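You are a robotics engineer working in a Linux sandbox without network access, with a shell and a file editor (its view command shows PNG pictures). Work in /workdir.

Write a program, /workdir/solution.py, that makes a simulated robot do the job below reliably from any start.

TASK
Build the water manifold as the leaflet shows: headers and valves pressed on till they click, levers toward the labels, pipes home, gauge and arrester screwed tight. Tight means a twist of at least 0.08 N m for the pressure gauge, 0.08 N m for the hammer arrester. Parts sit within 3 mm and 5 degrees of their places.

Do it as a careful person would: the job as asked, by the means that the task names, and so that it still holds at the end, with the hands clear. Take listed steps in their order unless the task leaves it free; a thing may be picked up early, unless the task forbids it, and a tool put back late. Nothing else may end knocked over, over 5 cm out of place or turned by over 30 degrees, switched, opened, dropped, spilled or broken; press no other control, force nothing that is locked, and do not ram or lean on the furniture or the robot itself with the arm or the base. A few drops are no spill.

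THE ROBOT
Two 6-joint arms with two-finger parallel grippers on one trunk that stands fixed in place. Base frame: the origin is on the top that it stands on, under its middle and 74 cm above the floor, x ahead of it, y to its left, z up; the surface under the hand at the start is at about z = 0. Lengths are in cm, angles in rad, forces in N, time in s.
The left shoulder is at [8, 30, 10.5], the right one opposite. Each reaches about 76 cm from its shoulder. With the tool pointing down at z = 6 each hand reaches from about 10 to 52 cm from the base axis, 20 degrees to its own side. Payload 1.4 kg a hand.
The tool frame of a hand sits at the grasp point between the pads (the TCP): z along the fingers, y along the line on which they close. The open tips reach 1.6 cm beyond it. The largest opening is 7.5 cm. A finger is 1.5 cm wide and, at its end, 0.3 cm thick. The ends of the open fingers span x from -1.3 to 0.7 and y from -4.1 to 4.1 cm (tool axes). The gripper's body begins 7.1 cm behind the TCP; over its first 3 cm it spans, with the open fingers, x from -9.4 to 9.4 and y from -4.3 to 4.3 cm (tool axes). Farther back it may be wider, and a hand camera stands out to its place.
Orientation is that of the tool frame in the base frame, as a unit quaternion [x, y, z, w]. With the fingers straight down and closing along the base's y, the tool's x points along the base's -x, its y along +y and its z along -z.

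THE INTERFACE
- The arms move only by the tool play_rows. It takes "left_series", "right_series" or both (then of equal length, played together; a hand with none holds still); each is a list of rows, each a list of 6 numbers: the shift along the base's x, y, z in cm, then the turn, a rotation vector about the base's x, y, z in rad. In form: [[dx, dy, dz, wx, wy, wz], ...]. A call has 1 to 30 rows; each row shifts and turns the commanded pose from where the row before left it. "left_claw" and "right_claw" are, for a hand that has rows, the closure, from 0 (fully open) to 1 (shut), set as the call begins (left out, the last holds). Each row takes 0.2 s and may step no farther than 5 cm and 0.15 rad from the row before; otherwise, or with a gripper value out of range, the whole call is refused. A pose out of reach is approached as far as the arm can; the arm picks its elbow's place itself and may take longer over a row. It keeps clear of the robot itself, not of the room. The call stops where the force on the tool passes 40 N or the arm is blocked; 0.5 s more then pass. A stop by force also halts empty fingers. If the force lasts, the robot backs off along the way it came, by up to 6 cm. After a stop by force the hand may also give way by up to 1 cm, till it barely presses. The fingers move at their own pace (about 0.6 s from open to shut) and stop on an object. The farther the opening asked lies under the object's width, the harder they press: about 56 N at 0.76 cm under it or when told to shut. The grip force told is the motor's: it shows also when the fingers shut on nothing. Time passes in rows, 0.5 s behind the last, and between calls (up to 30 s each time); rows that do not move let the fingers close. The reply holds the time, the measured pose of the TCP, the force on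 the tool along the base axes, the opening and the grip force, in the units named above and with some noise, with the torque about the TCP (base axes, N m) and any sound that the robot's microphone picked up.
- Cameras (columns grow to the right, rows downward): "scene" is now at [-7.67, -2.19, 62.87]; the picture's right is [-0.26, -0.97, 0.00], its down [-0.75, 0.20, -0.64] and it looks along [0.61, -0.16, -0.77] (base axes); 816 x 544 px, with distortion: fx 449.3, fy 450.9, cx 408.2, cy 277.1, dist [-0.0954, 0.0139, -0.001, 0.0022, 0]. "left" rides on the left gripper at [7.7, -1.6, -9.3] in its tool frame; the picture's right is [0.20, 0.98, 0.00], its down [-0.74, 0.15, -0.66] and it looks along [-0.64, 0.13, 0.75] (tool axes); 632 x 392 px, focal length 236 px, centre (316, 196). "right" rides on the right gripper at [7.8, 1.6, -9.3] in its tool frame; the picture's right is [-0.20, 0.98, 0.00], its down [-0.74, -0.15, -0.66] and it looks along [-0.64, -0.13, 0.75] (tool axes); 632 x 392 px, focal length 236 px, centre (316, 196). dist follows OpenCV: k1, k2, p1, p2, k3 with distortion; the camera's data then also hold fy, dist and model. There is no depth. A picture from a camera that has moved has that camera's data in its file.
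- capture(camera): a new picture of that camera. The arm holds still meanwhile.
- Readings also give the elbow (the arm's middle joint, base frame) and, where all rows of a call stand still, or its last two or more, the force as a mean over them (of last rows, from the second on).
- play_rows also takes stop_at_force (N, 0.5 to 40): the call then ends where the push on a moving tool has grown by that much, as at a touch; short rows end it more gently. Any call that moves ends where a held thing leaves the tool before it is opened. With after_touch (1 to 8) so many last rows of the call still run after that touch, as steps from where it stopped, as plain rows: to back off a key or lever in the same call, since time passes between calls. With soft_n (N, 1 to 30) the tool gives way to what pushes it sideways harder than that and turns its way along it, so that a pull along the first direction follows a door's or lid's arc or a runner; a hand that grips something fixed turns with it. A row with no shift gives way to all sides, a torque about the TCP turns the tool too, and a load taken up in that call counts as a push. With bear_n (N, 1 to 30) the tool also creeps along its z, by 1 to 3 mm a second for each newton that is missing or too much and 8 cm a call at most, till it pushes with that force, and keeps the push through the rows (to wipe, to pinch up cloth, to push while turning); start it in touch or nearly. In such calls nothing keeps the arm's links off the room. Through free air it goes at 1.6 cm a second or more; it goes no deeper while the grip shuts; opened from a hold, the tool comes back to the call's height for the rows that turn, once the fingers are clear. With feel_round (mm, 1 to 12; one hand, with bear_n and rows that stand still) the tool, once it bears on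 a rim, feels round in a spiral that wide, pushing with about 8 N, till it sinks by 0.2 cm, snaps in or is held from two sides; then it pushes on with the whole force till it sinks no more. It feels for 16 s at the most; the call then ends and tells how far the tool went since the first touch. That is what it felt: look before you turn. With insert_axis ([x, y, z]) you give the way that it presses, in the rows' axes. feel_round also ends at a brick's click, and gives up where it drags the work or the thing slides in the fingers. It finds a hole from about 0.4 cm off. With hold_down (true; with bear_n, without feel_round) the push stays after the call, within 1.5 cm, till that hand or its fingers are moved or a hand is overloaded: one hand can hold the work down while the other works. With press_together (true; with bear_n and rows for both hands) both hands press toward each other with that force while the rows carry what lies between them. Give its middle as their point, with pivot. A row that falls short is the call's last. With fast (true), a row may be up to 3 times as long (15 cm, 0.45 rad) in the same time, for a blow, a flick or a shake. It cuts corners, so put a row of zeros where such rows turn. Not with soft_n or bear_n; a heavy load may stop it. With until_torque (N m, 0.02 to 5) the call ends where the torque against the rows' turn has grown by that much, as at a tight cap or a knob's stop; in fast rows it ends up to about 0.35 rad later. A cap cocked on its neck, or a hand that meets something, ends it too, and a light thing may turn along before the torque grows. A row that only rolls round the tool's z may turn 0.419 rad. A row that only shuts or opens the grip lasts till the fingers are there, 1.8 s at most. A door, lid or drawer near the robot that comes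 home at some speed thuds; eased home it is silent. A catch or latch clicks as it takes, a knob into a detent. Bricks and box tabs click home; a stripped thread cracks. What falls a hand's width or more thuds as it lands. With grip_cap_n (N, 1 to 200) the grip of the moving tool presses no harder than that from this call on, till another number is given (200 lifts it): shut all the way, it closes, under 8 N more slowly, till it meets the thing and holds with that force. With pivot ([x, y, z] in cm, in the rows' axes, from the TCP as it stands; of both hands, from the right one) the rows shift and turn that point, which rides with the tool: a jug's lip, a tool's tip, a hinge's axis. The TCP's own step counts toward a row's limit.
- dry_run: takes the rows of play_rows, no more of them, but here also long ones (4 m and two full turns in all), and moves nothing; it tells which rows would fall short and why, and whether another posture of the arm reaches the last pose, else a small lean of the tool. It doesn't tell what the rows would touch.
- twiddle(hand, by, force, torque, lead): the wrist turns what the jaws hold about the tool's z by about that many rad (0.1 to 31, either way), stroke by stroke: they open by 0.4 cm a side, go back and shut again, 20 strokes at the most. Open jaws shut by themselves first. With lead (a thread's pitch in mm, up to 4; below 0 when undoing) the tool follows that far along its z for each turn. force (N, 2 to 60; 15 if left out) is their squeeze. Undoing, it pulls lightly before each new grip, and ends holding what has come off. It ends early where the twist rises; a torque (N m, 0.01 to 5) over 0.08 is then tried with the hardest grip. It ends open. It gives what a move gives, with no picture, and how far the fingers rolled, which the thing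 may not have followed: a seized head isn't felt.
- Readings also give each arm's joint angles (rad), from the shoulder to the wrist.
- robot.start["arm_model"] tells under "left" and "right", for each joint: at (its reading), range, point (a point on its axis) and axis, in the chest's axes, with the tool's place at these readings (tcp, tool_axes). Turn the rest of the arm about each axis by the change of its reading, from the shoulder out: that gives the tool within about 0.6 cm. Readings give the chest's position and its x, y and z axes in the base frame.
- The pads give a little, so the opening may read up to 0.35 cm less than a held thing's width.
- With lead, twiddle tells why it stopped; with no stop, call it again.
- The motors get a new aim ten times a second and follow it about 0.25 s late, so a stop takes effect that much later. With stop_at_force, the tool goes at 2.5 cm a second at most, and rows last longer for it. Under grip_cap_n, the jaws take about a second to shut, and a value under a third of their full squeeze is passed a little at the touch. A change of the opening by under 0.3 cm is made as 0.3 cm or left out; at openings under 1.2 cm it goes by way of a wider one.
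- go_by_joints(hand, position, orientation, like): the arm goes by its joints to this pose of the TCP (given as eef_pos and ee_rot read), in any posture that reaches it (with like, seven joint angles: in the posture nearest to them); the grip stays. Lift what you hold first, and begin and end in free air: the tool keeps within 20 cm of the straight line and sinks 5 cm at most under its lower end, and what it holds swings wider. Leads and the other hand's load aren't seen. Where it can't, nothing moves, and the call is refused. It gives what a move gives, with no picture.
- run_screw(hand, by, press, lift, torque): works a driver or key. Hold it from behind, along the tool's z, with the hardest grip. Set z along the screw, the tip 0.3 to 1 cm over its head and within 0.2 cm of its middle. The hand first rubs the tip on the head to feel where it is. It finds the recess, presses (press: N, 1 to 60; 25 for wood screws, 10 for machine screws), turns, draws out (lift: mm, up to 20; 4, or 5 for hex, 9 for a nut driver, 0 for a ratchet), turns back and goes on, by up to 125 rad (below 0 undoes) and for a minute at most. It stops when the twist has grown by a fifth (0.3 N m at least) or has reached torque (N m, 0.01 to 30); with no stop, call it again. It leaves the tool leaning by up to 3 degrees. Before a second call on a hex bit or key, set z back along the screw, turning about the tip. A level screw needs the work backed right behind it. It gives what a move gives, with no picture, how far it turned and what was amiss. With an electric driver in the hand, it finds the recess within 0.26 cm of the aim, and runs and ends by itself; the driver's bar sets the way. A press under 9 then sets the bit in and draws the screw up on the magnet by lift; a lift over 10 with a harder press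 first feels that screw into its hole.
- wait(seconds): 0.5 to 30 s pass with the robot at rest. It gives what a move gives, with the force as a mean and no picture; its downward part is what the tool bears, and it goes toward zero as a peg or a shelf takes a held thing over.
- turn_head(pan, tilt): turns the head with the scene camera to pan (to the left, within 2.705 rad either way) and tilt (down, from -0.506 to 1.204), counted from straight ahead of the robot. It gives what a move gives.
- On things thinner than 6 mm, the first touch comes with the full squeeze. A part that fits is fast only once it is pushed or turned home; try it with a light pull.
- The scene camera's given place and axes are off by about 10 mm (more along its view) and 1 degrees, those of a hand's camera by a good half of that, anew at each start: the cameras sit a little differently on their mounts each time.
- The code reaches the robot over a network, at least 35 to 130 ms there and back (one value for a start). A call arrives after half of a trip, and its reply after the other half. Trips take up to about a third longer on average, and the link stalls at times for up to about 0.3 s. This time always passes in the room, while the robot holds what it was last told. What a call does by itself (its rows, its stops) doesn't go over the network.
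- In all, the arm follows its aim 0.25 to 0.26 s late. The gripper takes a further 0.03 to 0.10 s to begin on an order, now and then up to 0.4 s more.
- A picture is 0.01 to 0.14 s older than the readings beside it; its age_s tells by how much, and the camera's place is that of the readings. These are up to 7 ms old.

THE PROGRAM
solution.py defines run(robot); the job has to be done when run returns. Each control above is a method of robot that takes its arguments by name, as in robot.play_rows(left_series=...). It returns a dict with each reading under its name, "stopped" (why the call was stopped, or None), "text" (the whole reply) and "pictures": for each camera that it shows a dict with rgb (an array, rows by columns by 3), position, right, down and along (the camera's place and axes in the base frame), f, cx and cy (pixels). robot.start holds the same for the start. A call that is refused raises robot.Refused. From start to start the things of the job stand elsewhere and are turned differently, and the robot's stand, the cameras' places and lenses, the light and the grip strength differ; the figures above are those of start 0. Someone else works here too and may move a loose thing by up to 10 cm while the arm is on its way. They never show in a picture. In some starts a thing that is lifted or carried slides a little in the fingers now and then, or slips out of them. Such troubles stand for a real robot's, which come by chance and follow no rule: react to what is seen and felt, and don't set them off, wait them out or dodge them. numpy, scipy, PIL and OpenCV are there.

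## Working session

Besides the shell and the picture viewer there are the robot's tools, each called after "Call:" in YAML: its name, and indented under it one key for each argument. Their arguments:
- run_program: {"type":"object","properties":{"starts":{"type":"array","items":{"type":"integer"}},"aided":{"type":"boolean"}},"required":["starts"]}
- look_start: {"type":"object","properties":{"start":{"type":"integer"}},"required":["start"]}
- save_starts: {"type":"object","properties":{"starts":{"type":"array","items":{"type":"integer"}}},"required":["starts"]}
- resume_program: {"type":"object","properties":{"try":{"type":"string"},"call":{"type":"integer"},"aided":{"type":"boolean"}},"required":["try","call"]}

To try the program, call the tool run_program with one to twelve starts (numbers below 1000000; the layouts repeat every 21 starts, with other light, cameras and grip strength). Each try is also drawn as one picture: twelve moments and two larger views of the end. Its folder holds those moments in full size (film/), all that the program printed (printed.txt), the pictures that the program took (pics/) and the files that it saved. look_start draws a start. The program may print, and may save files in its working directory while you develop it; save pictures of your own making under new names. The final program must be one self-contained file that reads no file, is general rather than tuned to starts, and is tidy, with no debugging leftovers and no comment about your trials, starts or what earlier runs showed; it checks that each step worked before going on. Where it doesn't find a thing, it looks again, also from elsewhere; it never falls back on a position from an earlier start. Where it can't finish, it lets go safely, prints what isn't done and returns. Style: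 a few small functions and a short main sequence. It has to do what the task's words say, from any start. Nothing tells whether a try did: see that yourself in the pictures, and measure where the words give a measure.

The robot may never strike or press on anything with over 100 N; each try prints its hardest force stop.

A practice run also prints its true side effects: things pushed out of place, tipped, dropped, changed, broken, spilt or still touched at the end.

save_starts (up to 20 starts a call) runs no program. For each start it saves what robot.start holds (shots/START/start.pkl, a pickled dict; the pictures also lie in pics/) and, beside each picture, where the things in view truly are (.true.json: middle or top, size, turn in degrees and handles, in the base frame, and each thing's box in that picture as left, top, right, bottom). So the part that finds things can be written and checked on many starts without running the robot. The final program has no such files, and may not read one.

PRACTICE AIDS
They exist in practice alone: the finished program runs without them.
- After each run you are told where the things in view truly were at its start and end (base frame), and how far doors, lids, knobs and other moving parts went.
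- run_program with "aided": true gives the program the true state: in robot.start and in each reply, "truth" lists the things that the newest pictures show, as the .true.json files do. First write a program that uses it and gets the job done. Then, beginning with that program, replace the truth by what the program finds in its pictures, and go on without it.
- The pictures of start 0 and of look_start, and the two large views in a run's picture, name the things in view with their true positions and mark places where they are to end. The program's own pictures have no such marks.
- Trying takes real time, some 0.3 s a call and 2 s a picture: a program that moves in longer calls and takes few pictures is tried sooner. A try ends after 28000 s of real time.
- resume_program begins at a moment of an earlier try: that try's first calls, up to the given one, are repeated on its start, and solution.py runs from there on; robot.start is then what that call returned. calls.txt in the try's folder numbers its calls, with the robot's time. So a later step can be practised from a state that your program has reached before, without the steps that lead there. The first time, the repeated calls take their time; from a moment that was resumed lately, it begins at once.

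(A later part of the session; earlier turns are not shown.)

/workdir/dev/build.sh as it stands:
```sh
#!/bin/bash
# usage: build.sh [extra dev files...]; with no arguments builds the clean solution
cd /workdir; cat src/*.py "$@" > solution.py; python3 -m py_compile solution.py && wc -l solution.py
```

```bash
cd /workdir; cat src/80_steps.py src/90_main.py
```

```text
# ---------------------------------------------------------------- looking for parts

LOOKOUTS = [(x, y, 0.2) for x, ys in ((-16, (-4, -24, -44)), (7, (-44, -26, -4, 18, 38)), (-16, (38, 18))) for y in ys]


def anywhere(point):
    return True


def take_turn(bench, arm):
    park(bench, bench.arms[arm is bench.arms[0]])


def survey(bench, lost=None):
    for arm in bench.arms:
        park(bench, arm)
    update(bench, *head_view(bench), anywhere, lost)


def lookout(bench, arm, spot, distance):
    """A posture with a clear sight of a spot, and unlike those tried lately; None if the arm has none."""
    options, obstacles = [], bench.obstacles(arm)
    for extra, offset in ((0, (-1, 0, 0)), (0.3, (-1, 0, 4)), (0.4, (4, 0, -1)), (0.4, (-7, 0, -2)), (0.6, (0, 9, -2)), (0.6, (0, -9, -2))):
        postures, slant = viewpoints(arm, spot, distance * EZ + offset)
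        tried = sum(np.maximum(0.8 - norm(postures - q, axis=1), 0) for q in [q for q, _ in bench.looks] + arm.shunned)
        options += zip(extra + slant + tried + 0.2 * norm(postures - arm.q, axis=1), postures)
    screens = [(body, T) for body, T in bench.things() if body.gap(apply(inv(T), [spot]))[0] > 0.5]
    for _, q in sorted(options, key=lambda option: option[0]):
        eye = (arm.pose_at(q) @ arm.mount)[:3, 3]
        if (elbow_room(arm, q[None], hand_points(OPEN)) > 1.5 and room(arm, q, obstacles, 2.5) >= 2.5 and
                all(body.cast(apply(inv(T), eye), (spot - eye)[None] @ T[:3, :3])[0] > 0.95 for body, T in screens)):
            return q


def inspect(bench, spot, lost=None, distance=12):
    """Looks at a spot from close by; from the head, if no hand can."""
    for arm in bench.arms[::-1 if spot[1] < -3 else 1]:
        take_turn(bench, arm)
        if arm.width < OPEN - 0.3:
            arm.set_width(OPEN)
        goal = lookout(bench, arm, spot, distance)
        if goal is not None:
            bench.looks.append((goal, spot))
            travel(bench, arm, goal)
            for part in update(bench, *hand_view(bench, arm), lambda point: norm((point - spot)[:2]) < distance + 3, lost):
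                part.sure &= norm((part.place - spot)[:2]) < 8
            return
    bench.looks.append((arm.q, spot))
    survey(bench, lost)


def search(bench, kinds, near=None):
    """Looks all over the table with the hands' cameras, until no part of these kinds is missing."""
    spots = list(apply(bench.plate, LOOKOUTS))
    if near is not None:
        spots = [near * (1, 1, 0) + 2 * EZ] + sorted(spots, key=lambda spot: norm(spot - near))
    for spot in spots:
        missing = [kind for kind in kinds if bench.misses(kind)]
        if not missing:
            return
        try:
            inspect(bench, spot, missing[0], 17)
        except Setback:
            continue


# ---------------------------------------------------------------- picking up and putting down

SLIPS = np.array([shift((x, 0, z)) @ turn(a * DEG * EY) for x, z, a in product(
    np.arange(-1.2, 1.3, 0.2), np.arange(-1.2, 1.7, 0.2), range(-21, 22, 3))])


def check_before_grip(bench, arm, part, move):
    """Looks at a part from just above its grip, and corrects its pose."""
    view, hand = hand_view(bench, arm)
    others, handle = bench.things(part) + hand, shift(move.grip.middle)
    seen = track(view, part.kind.body, move.start, others, (0.6, 0.6, 0.4, 0.03, 0.03, 0.1))
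    moved = step_between(move.start @ handle, seen.T @ handle)
    LOG("  pre", seen.match, moved[:3], moved[3:] / DEG)
    if seen.match < 0.45 or norm(moved[:3]) > 1.5 or norm(moved[3:]) > 0.25:
        raise Setback("the %s isn't where it was" % part.kind.name)
    part.T = seen.T
    for rival in recognise(view, [replace(part, sure=True)], others)[:1]:
        if rival.kind is not part.kind or norm(step_between(part.T, rival.T)[3:]) > 1:
            bench.loose[bench.loose.index(part)] = replace(rival, T=grounded(bench, view, rival))
            raise Setback("the %s isn't what it seemed" % part.kind.name)


def pick(bench, part, move):
    arm, grip = move.arm, move.grip
    take_turn(bench, arm)
    arm.set_width(move.width)
    above, part.sure = arm.posture_for(backed(move.start @ grip.T, LIFT)), False
    travel(bench, arm, above)
    arm.shunned.append(above)
    bench.looks.clear()
    check_before_grip(bench, arm, part, move)
    tool = part.T @ grip.T
    arm.arrive(backed(tool, LIFT - 0.5), 0.3)
    try:
        if arm.lower(tool) > 0.6:
            raise Setback("something is in the fingers' way")
        arm.set_width(0)
        if abs(arm.width - grip.width + 0.1) > 0.5:
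            raise Setback("the fingers missed the %s" % part.kind.name)
    except Setback:
        let_go(arm, move.width)
        raise
    off = step_between(HERE, inv(arm.pose) @ tool)
    bench.loose.remove(part)
    arm.shunned.pop()
    arm.hold(Part(part.kind, shift(off[:3] * (1, 0, 1)) @ turn(off[4] * EY) @ inv(grip.T)), grip)
    arm.slide(backed(arm.pose, LIFT))


def look_at_load(bench, arm):
    """Sees how the part sits in the fingers now; it may have slid and turned between the pads. Returns the picture."""
    view, hand = hand_view(bench, arm)
    held, camera, fingers, fits = arm.held, view.T, [(hand[0][0], HERE)], []
    view.T = arm.mount
    for pitch in (0, 35, -35, 70, -70):
        guess = turn(pitch * DEG * EY) @ arm.anchor
        fits += [fit(view, held.kind.body, T, fingers, (0.15, 0.03, 0.15, 0.015, 0.025, 0.03), pivot=np.zeros(3))
                 for T in [guess] + likeliest(view, held.kind.body, guess, fingers, SLIPS)]
        seen = max(fits, key=lambda f: f.match * min(f.count, 40) / 40 + 0.12 * (f is fits[0]))
        if seen.match > 0.45:
            break
    LOG("   load", [round(float(f.match), 2) for f in fits[:4]], len(fits), seen.match, seen.count, err(held.T, seen.T))
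    view.T = camera
    if seen.match > 0.3:
        held.T, arm.anchor = seen.T, arm.anchor if seen is fits[0] else seen.T
    return view, [hand[0], arm.shape(arm.q)[1]], seen.match > 0.3


def let_go(arm, width):
    arm.hold(None)
    arm.play([arm.q])
    arm.set_width(width)
    arm.slide(backed(arm.pose, LIFT))


def put_down(bench, arm, move):
    travel(bench, arm, arm.posture_for(backed(move.goal @ move.grip.T, LIFT)))
    *_, sure = look_at_load(bench, arm)
    tool = move.goal @ inv(arm.held.T)
    arm.lower(shift(-0.1 * EZ) @ tool, 1.0)
    bench.loose.append(Part(arm.held.kind, move.goal, sure=sure))
    let_go(arm, move.release)


# ---------------------------------------------------------------- fitting parts

NUT_GRIPS = {GAUGE: (4.1, OPEN, 25), ARRESTER: (4.0, 5.2, 55)}  # the tool's height, the opening and the squeeze
TIGHT = 0.16  # N m beyond the arm's own friction: twice what is asked


def drift(bench, view, hand):
    """The move from where things are to where the arm, in its present posture, takes them to be."""
    seen = track(view, bench.built, bench.plate, hand + bench.before_landmark(), (0.3, 0.3, 0.3, 0.01, 0.01, 0.01), 12)
    if seen.match < 0.4:
        raise Setback("the plate can't be made out")
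    return seen.T @ inv(bench.plate)


def seating_pose(bench, arm, goal):
    """The tool's pose that would bring the held part to goal, going by one picture of both."""
    view, hand, sure = look_at_load(bench, arm)
    if not sure:
        raise Setback("the %s can't be made out in the fingers" % arm.held.kind.name)
    return drift(bench, view, hand) @ goal @ inv(arm.held.T)


def misfit(arm, tool):
    """How far the held part is from where it would be with the tool at a pose."""
    return step_between(tool @ arm.held.T, arm.pose @ arm.held.T)


def line_up(bench, arm, goal):
    """Brings the held part to just above its seat; returns the tool's pose for the seated part."""
    gate = shift((ENTRY[arm.held.kind.family][0] + 0.5) * EZ)
    tool = seating_pose(bench, arm, goal)
    arm.slide(gate @ tool)
    for k in range(6):
        arm.settle(gate @ tool, True, 1.2, 5)
        tool = seating_pose(bench, arm, goal)
        off = misfit(arm, gate @ tool)
        LOG("  lineup", off[:3], off[3:] / DEG)
        if k and norm(off[:2]) < 0.12 + 0.02 * k and abs(off[2]) < 0.3 and norm(off[3:]) < 1.5 * DEG:
            break
    if norm(off[:2]) > 0.35 or norm(off[3:]) > 4 * DEG:
        raise Setback("the %s can't be lined up" % arm.held.kind.name)
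    return tool


def insert(bench, arm, goal):
    """Lowers the held part onto its seat until it has entered, trying a little to each side if it doesn't.
    Returns the tool's pose for the seated part."""
    rim, inside = ENTRY[arm.held.kind.family]
    heights = np.r_[np.linspace(rim + 0.3, rim - 0.6, 12), np.linspace(rim - 0.6, inside - 0.45, 4)]
    for aside in ((0, 0), (0, 0), (0.15, 0), (-0.15, 0), (0, 0.15), (0, -0.15)):
        tool = line_up(bench, arm, goal)
        arm.jiggle([shift((*aside, height)) @ tool for height in heights])
        tool = seating_pose(bench, arm, goal)
        LOG("  down", misfit(arm, tool)[:3], misfit(arm, tool)[3:] / DEG, arm.reply[arm.hand + "_force"])
        if misfit(arm, tool)[2] < inside:
            return tool
        arm.slide(shift(0.8 * EZ) @ arm.pose)
    raise Setback("the %s didn't go in" % arm.held.kind.name)


def press_home(bench, arm, goal, tool):
    """Presses harder and harder until the held part has clicked, if it is one that does, and shows to be down."""
    silent = arm.held.kind.family == "pipe"
    arm.settle(tool, False, 1.0, 2, 5)
    for push in (10, 15, 20, 24, 28, 32, 35, 38, 41, 44):
        clicked = arm.clicked
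        arm.settle(arm.pose, False, 1.0, 2, push)
        LOG("  press", push, misfit(arm, tool)[:3], misfit(arm, tool)[3:] / DEG, arm.reply[arm.hand + "_force"], arm.width)
        if clicked or silent and push > 20:
            arm.play([arm.q])
            height = misfit(arm, seating_pose(bench, arm, goal))[2]
            LOG("  unloaded", height, arm.reply[arm.hand + "_force"])
            if height < (0.5 if silent else 0.25):
                return
    raise Setback("the %s didn't go home" % arm.held.kind.name)


def height_seen(bench, arm, seat):
    """How far above its seat a part shows; infinite if it doesn't show there."""
    view, hand = hand_view(bench, arm)
    T = drift(bench, view, hand) @ bench.plate @ seat.T
    others = [(body, at) for body, at in bench.things() if norm(at - bench.plate @ seat.T) > 1e-6 or body is not seat.kind.body]
    fits = [fit(view, seat.kind.body, T, others + hand, (0.1, 0.1, 0.5, 0.02, 0.02, 0.05), start=shift(z * EZ) @ T) for z in (0, 0.6, 1.2)]
    seen = max(fits, key=lambda f: f.match)
    LOG("  seen", [round(float(f.match), 2) for f in fits], err(T, seen.T))
    return seen.T[2, 3] - T[2, 3] if seen.match > 0.3 else np.inf


def fit_on(bench, arm, move, seat):
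    travel(bench, arm, arm.posture_for(backed(move.goal @ move.grip.T, LIFT)))
    arm.clicked = False
    try:
        tool = insert(bench, arm, move.goal)
        if seat.kind not in NUT_GRIPS:
            press_home(bench, arm, move.goal, tool)
    except Setback:
        arm.play([arm.q])
        if not arm.clicked:
            arm.grip = replace(arm.grip, cost=arm.grip.cost + 6)
            arm.slide(backed(arm.pose, LIFT))
            raise
    let_go(arm, move.release)
    height = height_seen(bench, arm, seat)
    if 0.8 < height < np.inf:
        bench.loose.append(Part(seat.kind, shift(height * EZ) @ bench.plate @ seat.T))
        raise Setback("the %s isn't home" % seat.kind.name)
    bench.add(seat)
    if seat.kind in NUT_GRIPS:
        bench.slack[seat] = 0.0


def stroke(arm, T, lean):
    """The postures of the longest clockwise turn that an arm can make about a nut, gripping it at T."""
    postures = arm.posture_for(np.array([T @ turn(-a * EZ) @ pose(DOWN) @ turn(lean * EY) for a in np.arange(180) * 0.07]))
    ends = np.r_[-1, np.nonzero(leeway(postures) < 0.05)[0], len(postures)]
    k = np.diff(ends).argmax()
    return postures[ends[k] + 1:ends[k + 1]]


def twists(arm, segments, push):
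    """Goes through the segments of a stroke, and gives the torque at the end of each."""
    for segment in segments:
        arm.follow(segment, 0.8, push)
        yield arm.reply[arm.hand + "_torque"][2]


def turn_down(bench, arm, seat, postures):
    """Turns a nut stroke by stroke until it is tight. The grip is such that it slips on a nut that is well tight."""
    _, width, squeeze = NUT_GRIPS[seat.kind]
    segments = np.array_split(postures[1:], 1 + len(postures) // 11)
    go_round(arm, postures, 0)
    idle, firm = list(twists(arm, segments, 0)), 0
    LOG("  idle", idle)
    for _ in range(12):
        go_round(arm, postures, 0)
        arm.set_width(0, grip_cap_n=squeeze)
        if arm.width < 1.5:
            bench.mounted.remove(seat)
            del bench.slack[seat]
            raise Setback("the %s isn't on its stud" % seat.kind.name)
        for twist, friction, segment in zip(twists(arm, segments, 3.0), idle, segments):
            bench.slack[seat] += 0.07 * len(segment)
            firm = firm + 1 if twist > friction + TIGHT else 0
            LOG("  twist", twist, bench.slack[seat], arm.width)
            if firm == 2:
                return
        arm.play([arm.q])
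        arm.set_width(width, grip_cap_n=200)
    raise Setback("the %s doesn't get tight" % seat.kind.name)


def way_in(arm, postures):
    """Tool poses that lead from above a nut, leaning if need be, to one of the postures of its stroke; and to which."""
    for lean, k in product((0, 15, -15, 30, -30, 40, -40), range(len(postures))):
        T = arm.pose_at(postures[k])
        way = np.array([*(backed(T @ turn(lean * DEG * EY), height) for height in (7.5, 4, 0)), T])
        if leeway(arm.posture_for(way[:3])).min() > 0.15:
            return way, k
    raise Setback("the %s hand can't get at the nut" % arm.hand)


def go_round(arm, postures, k):
    """Goes along a stroke to its k-th posture."""
    now = np.argmin(norm(postures - arm.q, axis=1))
    arm.follow(postures[np.linspace(now, k, abs(now - k) + 1).round().astype(int)], 1.3)


def screw_tight(bench, seat):
    height, width, _ = NUT_GRIPS[seat.kind]
    T = bench.plate @ seat.T @ shift(height * EZ)
    options = [(stroke(arm, T, lean * DEG), arm, abs(lean)) for arm in bench.arms for lean in (0, 8, -8)]
    postures, arm, _ = max(options, key=lambda option: len(option[0]) - 2 * option[2])
    way, k = way_in(arm, postures)
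    take_turn(bench, arm)
    arm.set_width(width)
    travel(bench, arm, arm.posture_for(way[0]))
    try:
        for T in way[2:]:
            arm.slide(T)
        turn_down(bench, arm, seat, postures)
    finally:
        arm.play([arm.q])
        arm.set_width(width, grip_cap_n=200)
        go_round(arm, postures, k)
        for T in way[2::-2]:
            arm.slide(T)
    if height_seen(bench, arm, seat) > 0.3 and bench.slack[seat] < 4 * np.pi:
        raise Setback("the %s sticks before it is down" % seat.kind.name)
    del bench.slack[seat]


# ---------------------------------------------------------------- the job

def make_room(bench, part, seat):
    """Picks up the neighbour that keeps the hands from a part, to set it aside."""
    near = sorted((other for other in bench.loose if other is not part), key=lambda other: norm(other.place - part.place))[:4]
    trial = copy(bench)
    for other in near:
        trial.loose = [p for p in bench.loose if p is not other]
        if plan(trial, part, seat):
            near = [other]
            break
    for other in near:
        move = plan(bench, other, None)
        if move:
            return pick(bench, other, move) if other.sure or seen_enough(bench, other) else inspect(bench, other.place)
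    part.sure = False
    raise Setback("the %s can't be gripped" % part.kind.name)


def seen_enough(bench, part):
    return sum(norm(spot - part.place) < 4 for _, spot in bench.looks) >= 3


def fetch(bench, seats):
    """Picks up a part for one of the seats, or does what must come first: finding it, looking closer, making room."""
    missing = [kind for kind in seats if bench.misses(kind)]
    parts = [part for kind in seats for part in sorted(bench.loose[::-1], key=lambda p: not p.sure) if part.kind is kind]
    for part in parts:
        if not (part.sure or seen_enough(bench, part)):
            return inspect(bench, part.place, part.kind if part.kind in missing else None)
        move = plan(bench, part, seats[part.kind])
        if move:
            return pick(bench, part, move)
    if parts:
        return make_room(bench, parts[0], seats[parts[0].kind])
    survey(bench, missing[0])
    search(bench, missing)


def deliver(bench, arm, seat):
    """Fits the held part or puts it down; if it has slipped out, finds it again."""
    kind, place = arm.held.kind, apply(arm.pose, arm.held.place)
    arm.set_width(0)
    if arm.width < 0.8:
        LOG("DROPPED", place)
        let_go(arm, OPEN)
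        return search(bench, [kind], place)
    if not look_at_load(bench, arm)[-1]:
        arm.grip = replace(arm.grip, fits=False)
    move = plan(bench, Part(kind, arm.pose @ arm.held.T), seat, arm)
    if not move:
        arm.shunned.clear()
        raise Setback("no place for the %s" % kind.name)
    return fit_on(bench, arm, move, seat) if move.final else put_down(bench, arm, move)


def advance(bench, step):
    """Does the next thing toward finishing a step of the leaflet; with no step, toward emptying the hands."""
    seats = {}
    for seat in step:
        if seat not in bench.mounted:
            seats.setdefault(seat.kind, seat)
    for arm in bench.arms:
        if arm.held:
            return deliver(bench, arm, seats.get(arm.held.kind))
    if step:
        return screw_tight(bench, next(iter(bench.slack))) if bench.slack else fetch(bench, seats)


def keep_at(bench, action, finished, tries):
    """Repeats an action, whatever the setbacks, until the work is finished."""
    trouble = "it takes too many tries"
    for _ in range(tries):
        if finished():
            return
        try:
            action()
        except (Setback, bench.robot.Refused) as setback:
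            LOG("SETBACK", setback)
            trouble = setback
    if not finished():
        raise Setback(trouble)


def prepare(bench):
    """Finds the plate and the parts, and learns where the hands and their cameras really are."""
    find_plate(bench)
    update(bench, *head_view(bench), anywhere)
    for arm in bench.arms:
        learn_mount(bench, arm)
    survey(bench)
    for arm in bench.arms:
        take_turn(bench, arm)
        learn_arm(bench, arm)
    search(bench, KINDS)


def stand_clear(bench):
    """Puts down whatever is still held, and takes the hands away from the work."""
    def clear():
        return not any(arm.held or abs(arm.q - PARKED[arm.hand]).max() > 0.1 for arm in bench.arms)

    def withdraw():
        advance(bench, [])
        for arm in bench.arms:
            park(bench, arm)

    keep_at(bench, withdraw, clear, 4)


def run(robot):
    bench = Bench(robot)
    try:
        try:
            prepare(bench)
            for step in STEPS:
                keep_at(bench, lambda: advance(bench, step), lambda: all(map(bench.done, step)), 16 * len(step))
        finally:
            if bench.plate is not None:
                stand_clear(bench)
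    except (Setback, robot.Refused) as trouble:
        print("Stopped:", trouble)
    left = [seat.kind.name for seat in SEATS if not bench.done(seat)]
    print("Not done: " + ", ".join(left) if left else "The manifold is built.")
```

```bash
cd /workdir; dev/build.sh dev/hooks.py; python3 -c "import solution; print('ok')"; cat dev/sb.sh dev/lg.sh; cat dev/dn.py; df -h /workdir | tail -1; du -sh runs
```

```text
1911 solution.py
ok
#!/bin/bash
# sb.sh RUN [starts]: setbacks and finished parts, compactly
r=$(printf %03d $1); shift
for d in ${@:-$(ls -d /workdir/runs/${r}_start* | sed 's/.*start//' | sort -n)}; do echo -n "== $d: "
grep -E "SETBACK|DONE|DROPPED|Error|TIMEOUT" /workdir/runs/${r}_start$d/log.txt | python3 -c "
import sys,re
o=[];last=None
for l in sys.stdin:
    w=l.split()
    if 'DONE' in l: k='+'+w[4][0]+w[5][0]; s=k
    else: k=re.sub(r'\bthe |lever |plastic |hammer |pressure |water ','',' '.join(w[4:] if 'SETBACK' in l else w[3:]))[:48]; s='[%.0f %s]'%(float(w[0]),k) if w[0][0].isdigit() else l.strip()
    if k==last and k[0]!='+': o[-1]+='*'
    else: o.append(s)
    last=k
print(' '.join(o))"; done
#!/bin/bash
# lg.sh RUN START [from-time] [to-time] [grep -v pattern]
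awk -v a=${3:-0} -v b=${4:-99999} '$1+0>=a && $1+0<=b || $1+0==0' /workdir/runs/$(printf %03d $1)_start$2/log.txt | grep -v -E "${5:-calib|travel|width| CK |track}" | sed -E 's/^ +//; s/ c[0-9]+ p/ p/; s/ +/ /g; s/\[ /[/g; s/ cpu [0-9.]+//' | cut -c1-${W:-190}
import re,sys,glob,collections
R=collections.defaultdict(list)
for f in sorted(glob.glob('runs/%03d_start*/log.txt'%int(sys.argv[1]))):
    kind=None;cur=None
    for l in open(f):
        m=re.search(r'PLAN (\w+) (\w+) (\w*)',l)
        if m: kind=(m.group(3) or m.group(2))
        m=re.search(r' down \[(.*?)\]',l)
        if m: cur=[float(x) for x in m.group(1).split()]; pr=[]
        m=re.search(r' press (\d+) \[(.*?)\]',l)
        if m and cur: pr.append(int(m.group(1)))
        if cur and ('SETBACK' in l or 'DONE' in l):
            R[kind].append('%.2f%s%s'%(cur[2],'+' if 'DONE' in l else '-',pr[-1] if pr else '')); cur=None
for k,v in R.items(): print(k,' '.join(v))
/dev/vda        252G  5.0G   77G   7% /
2.9G	runs
```

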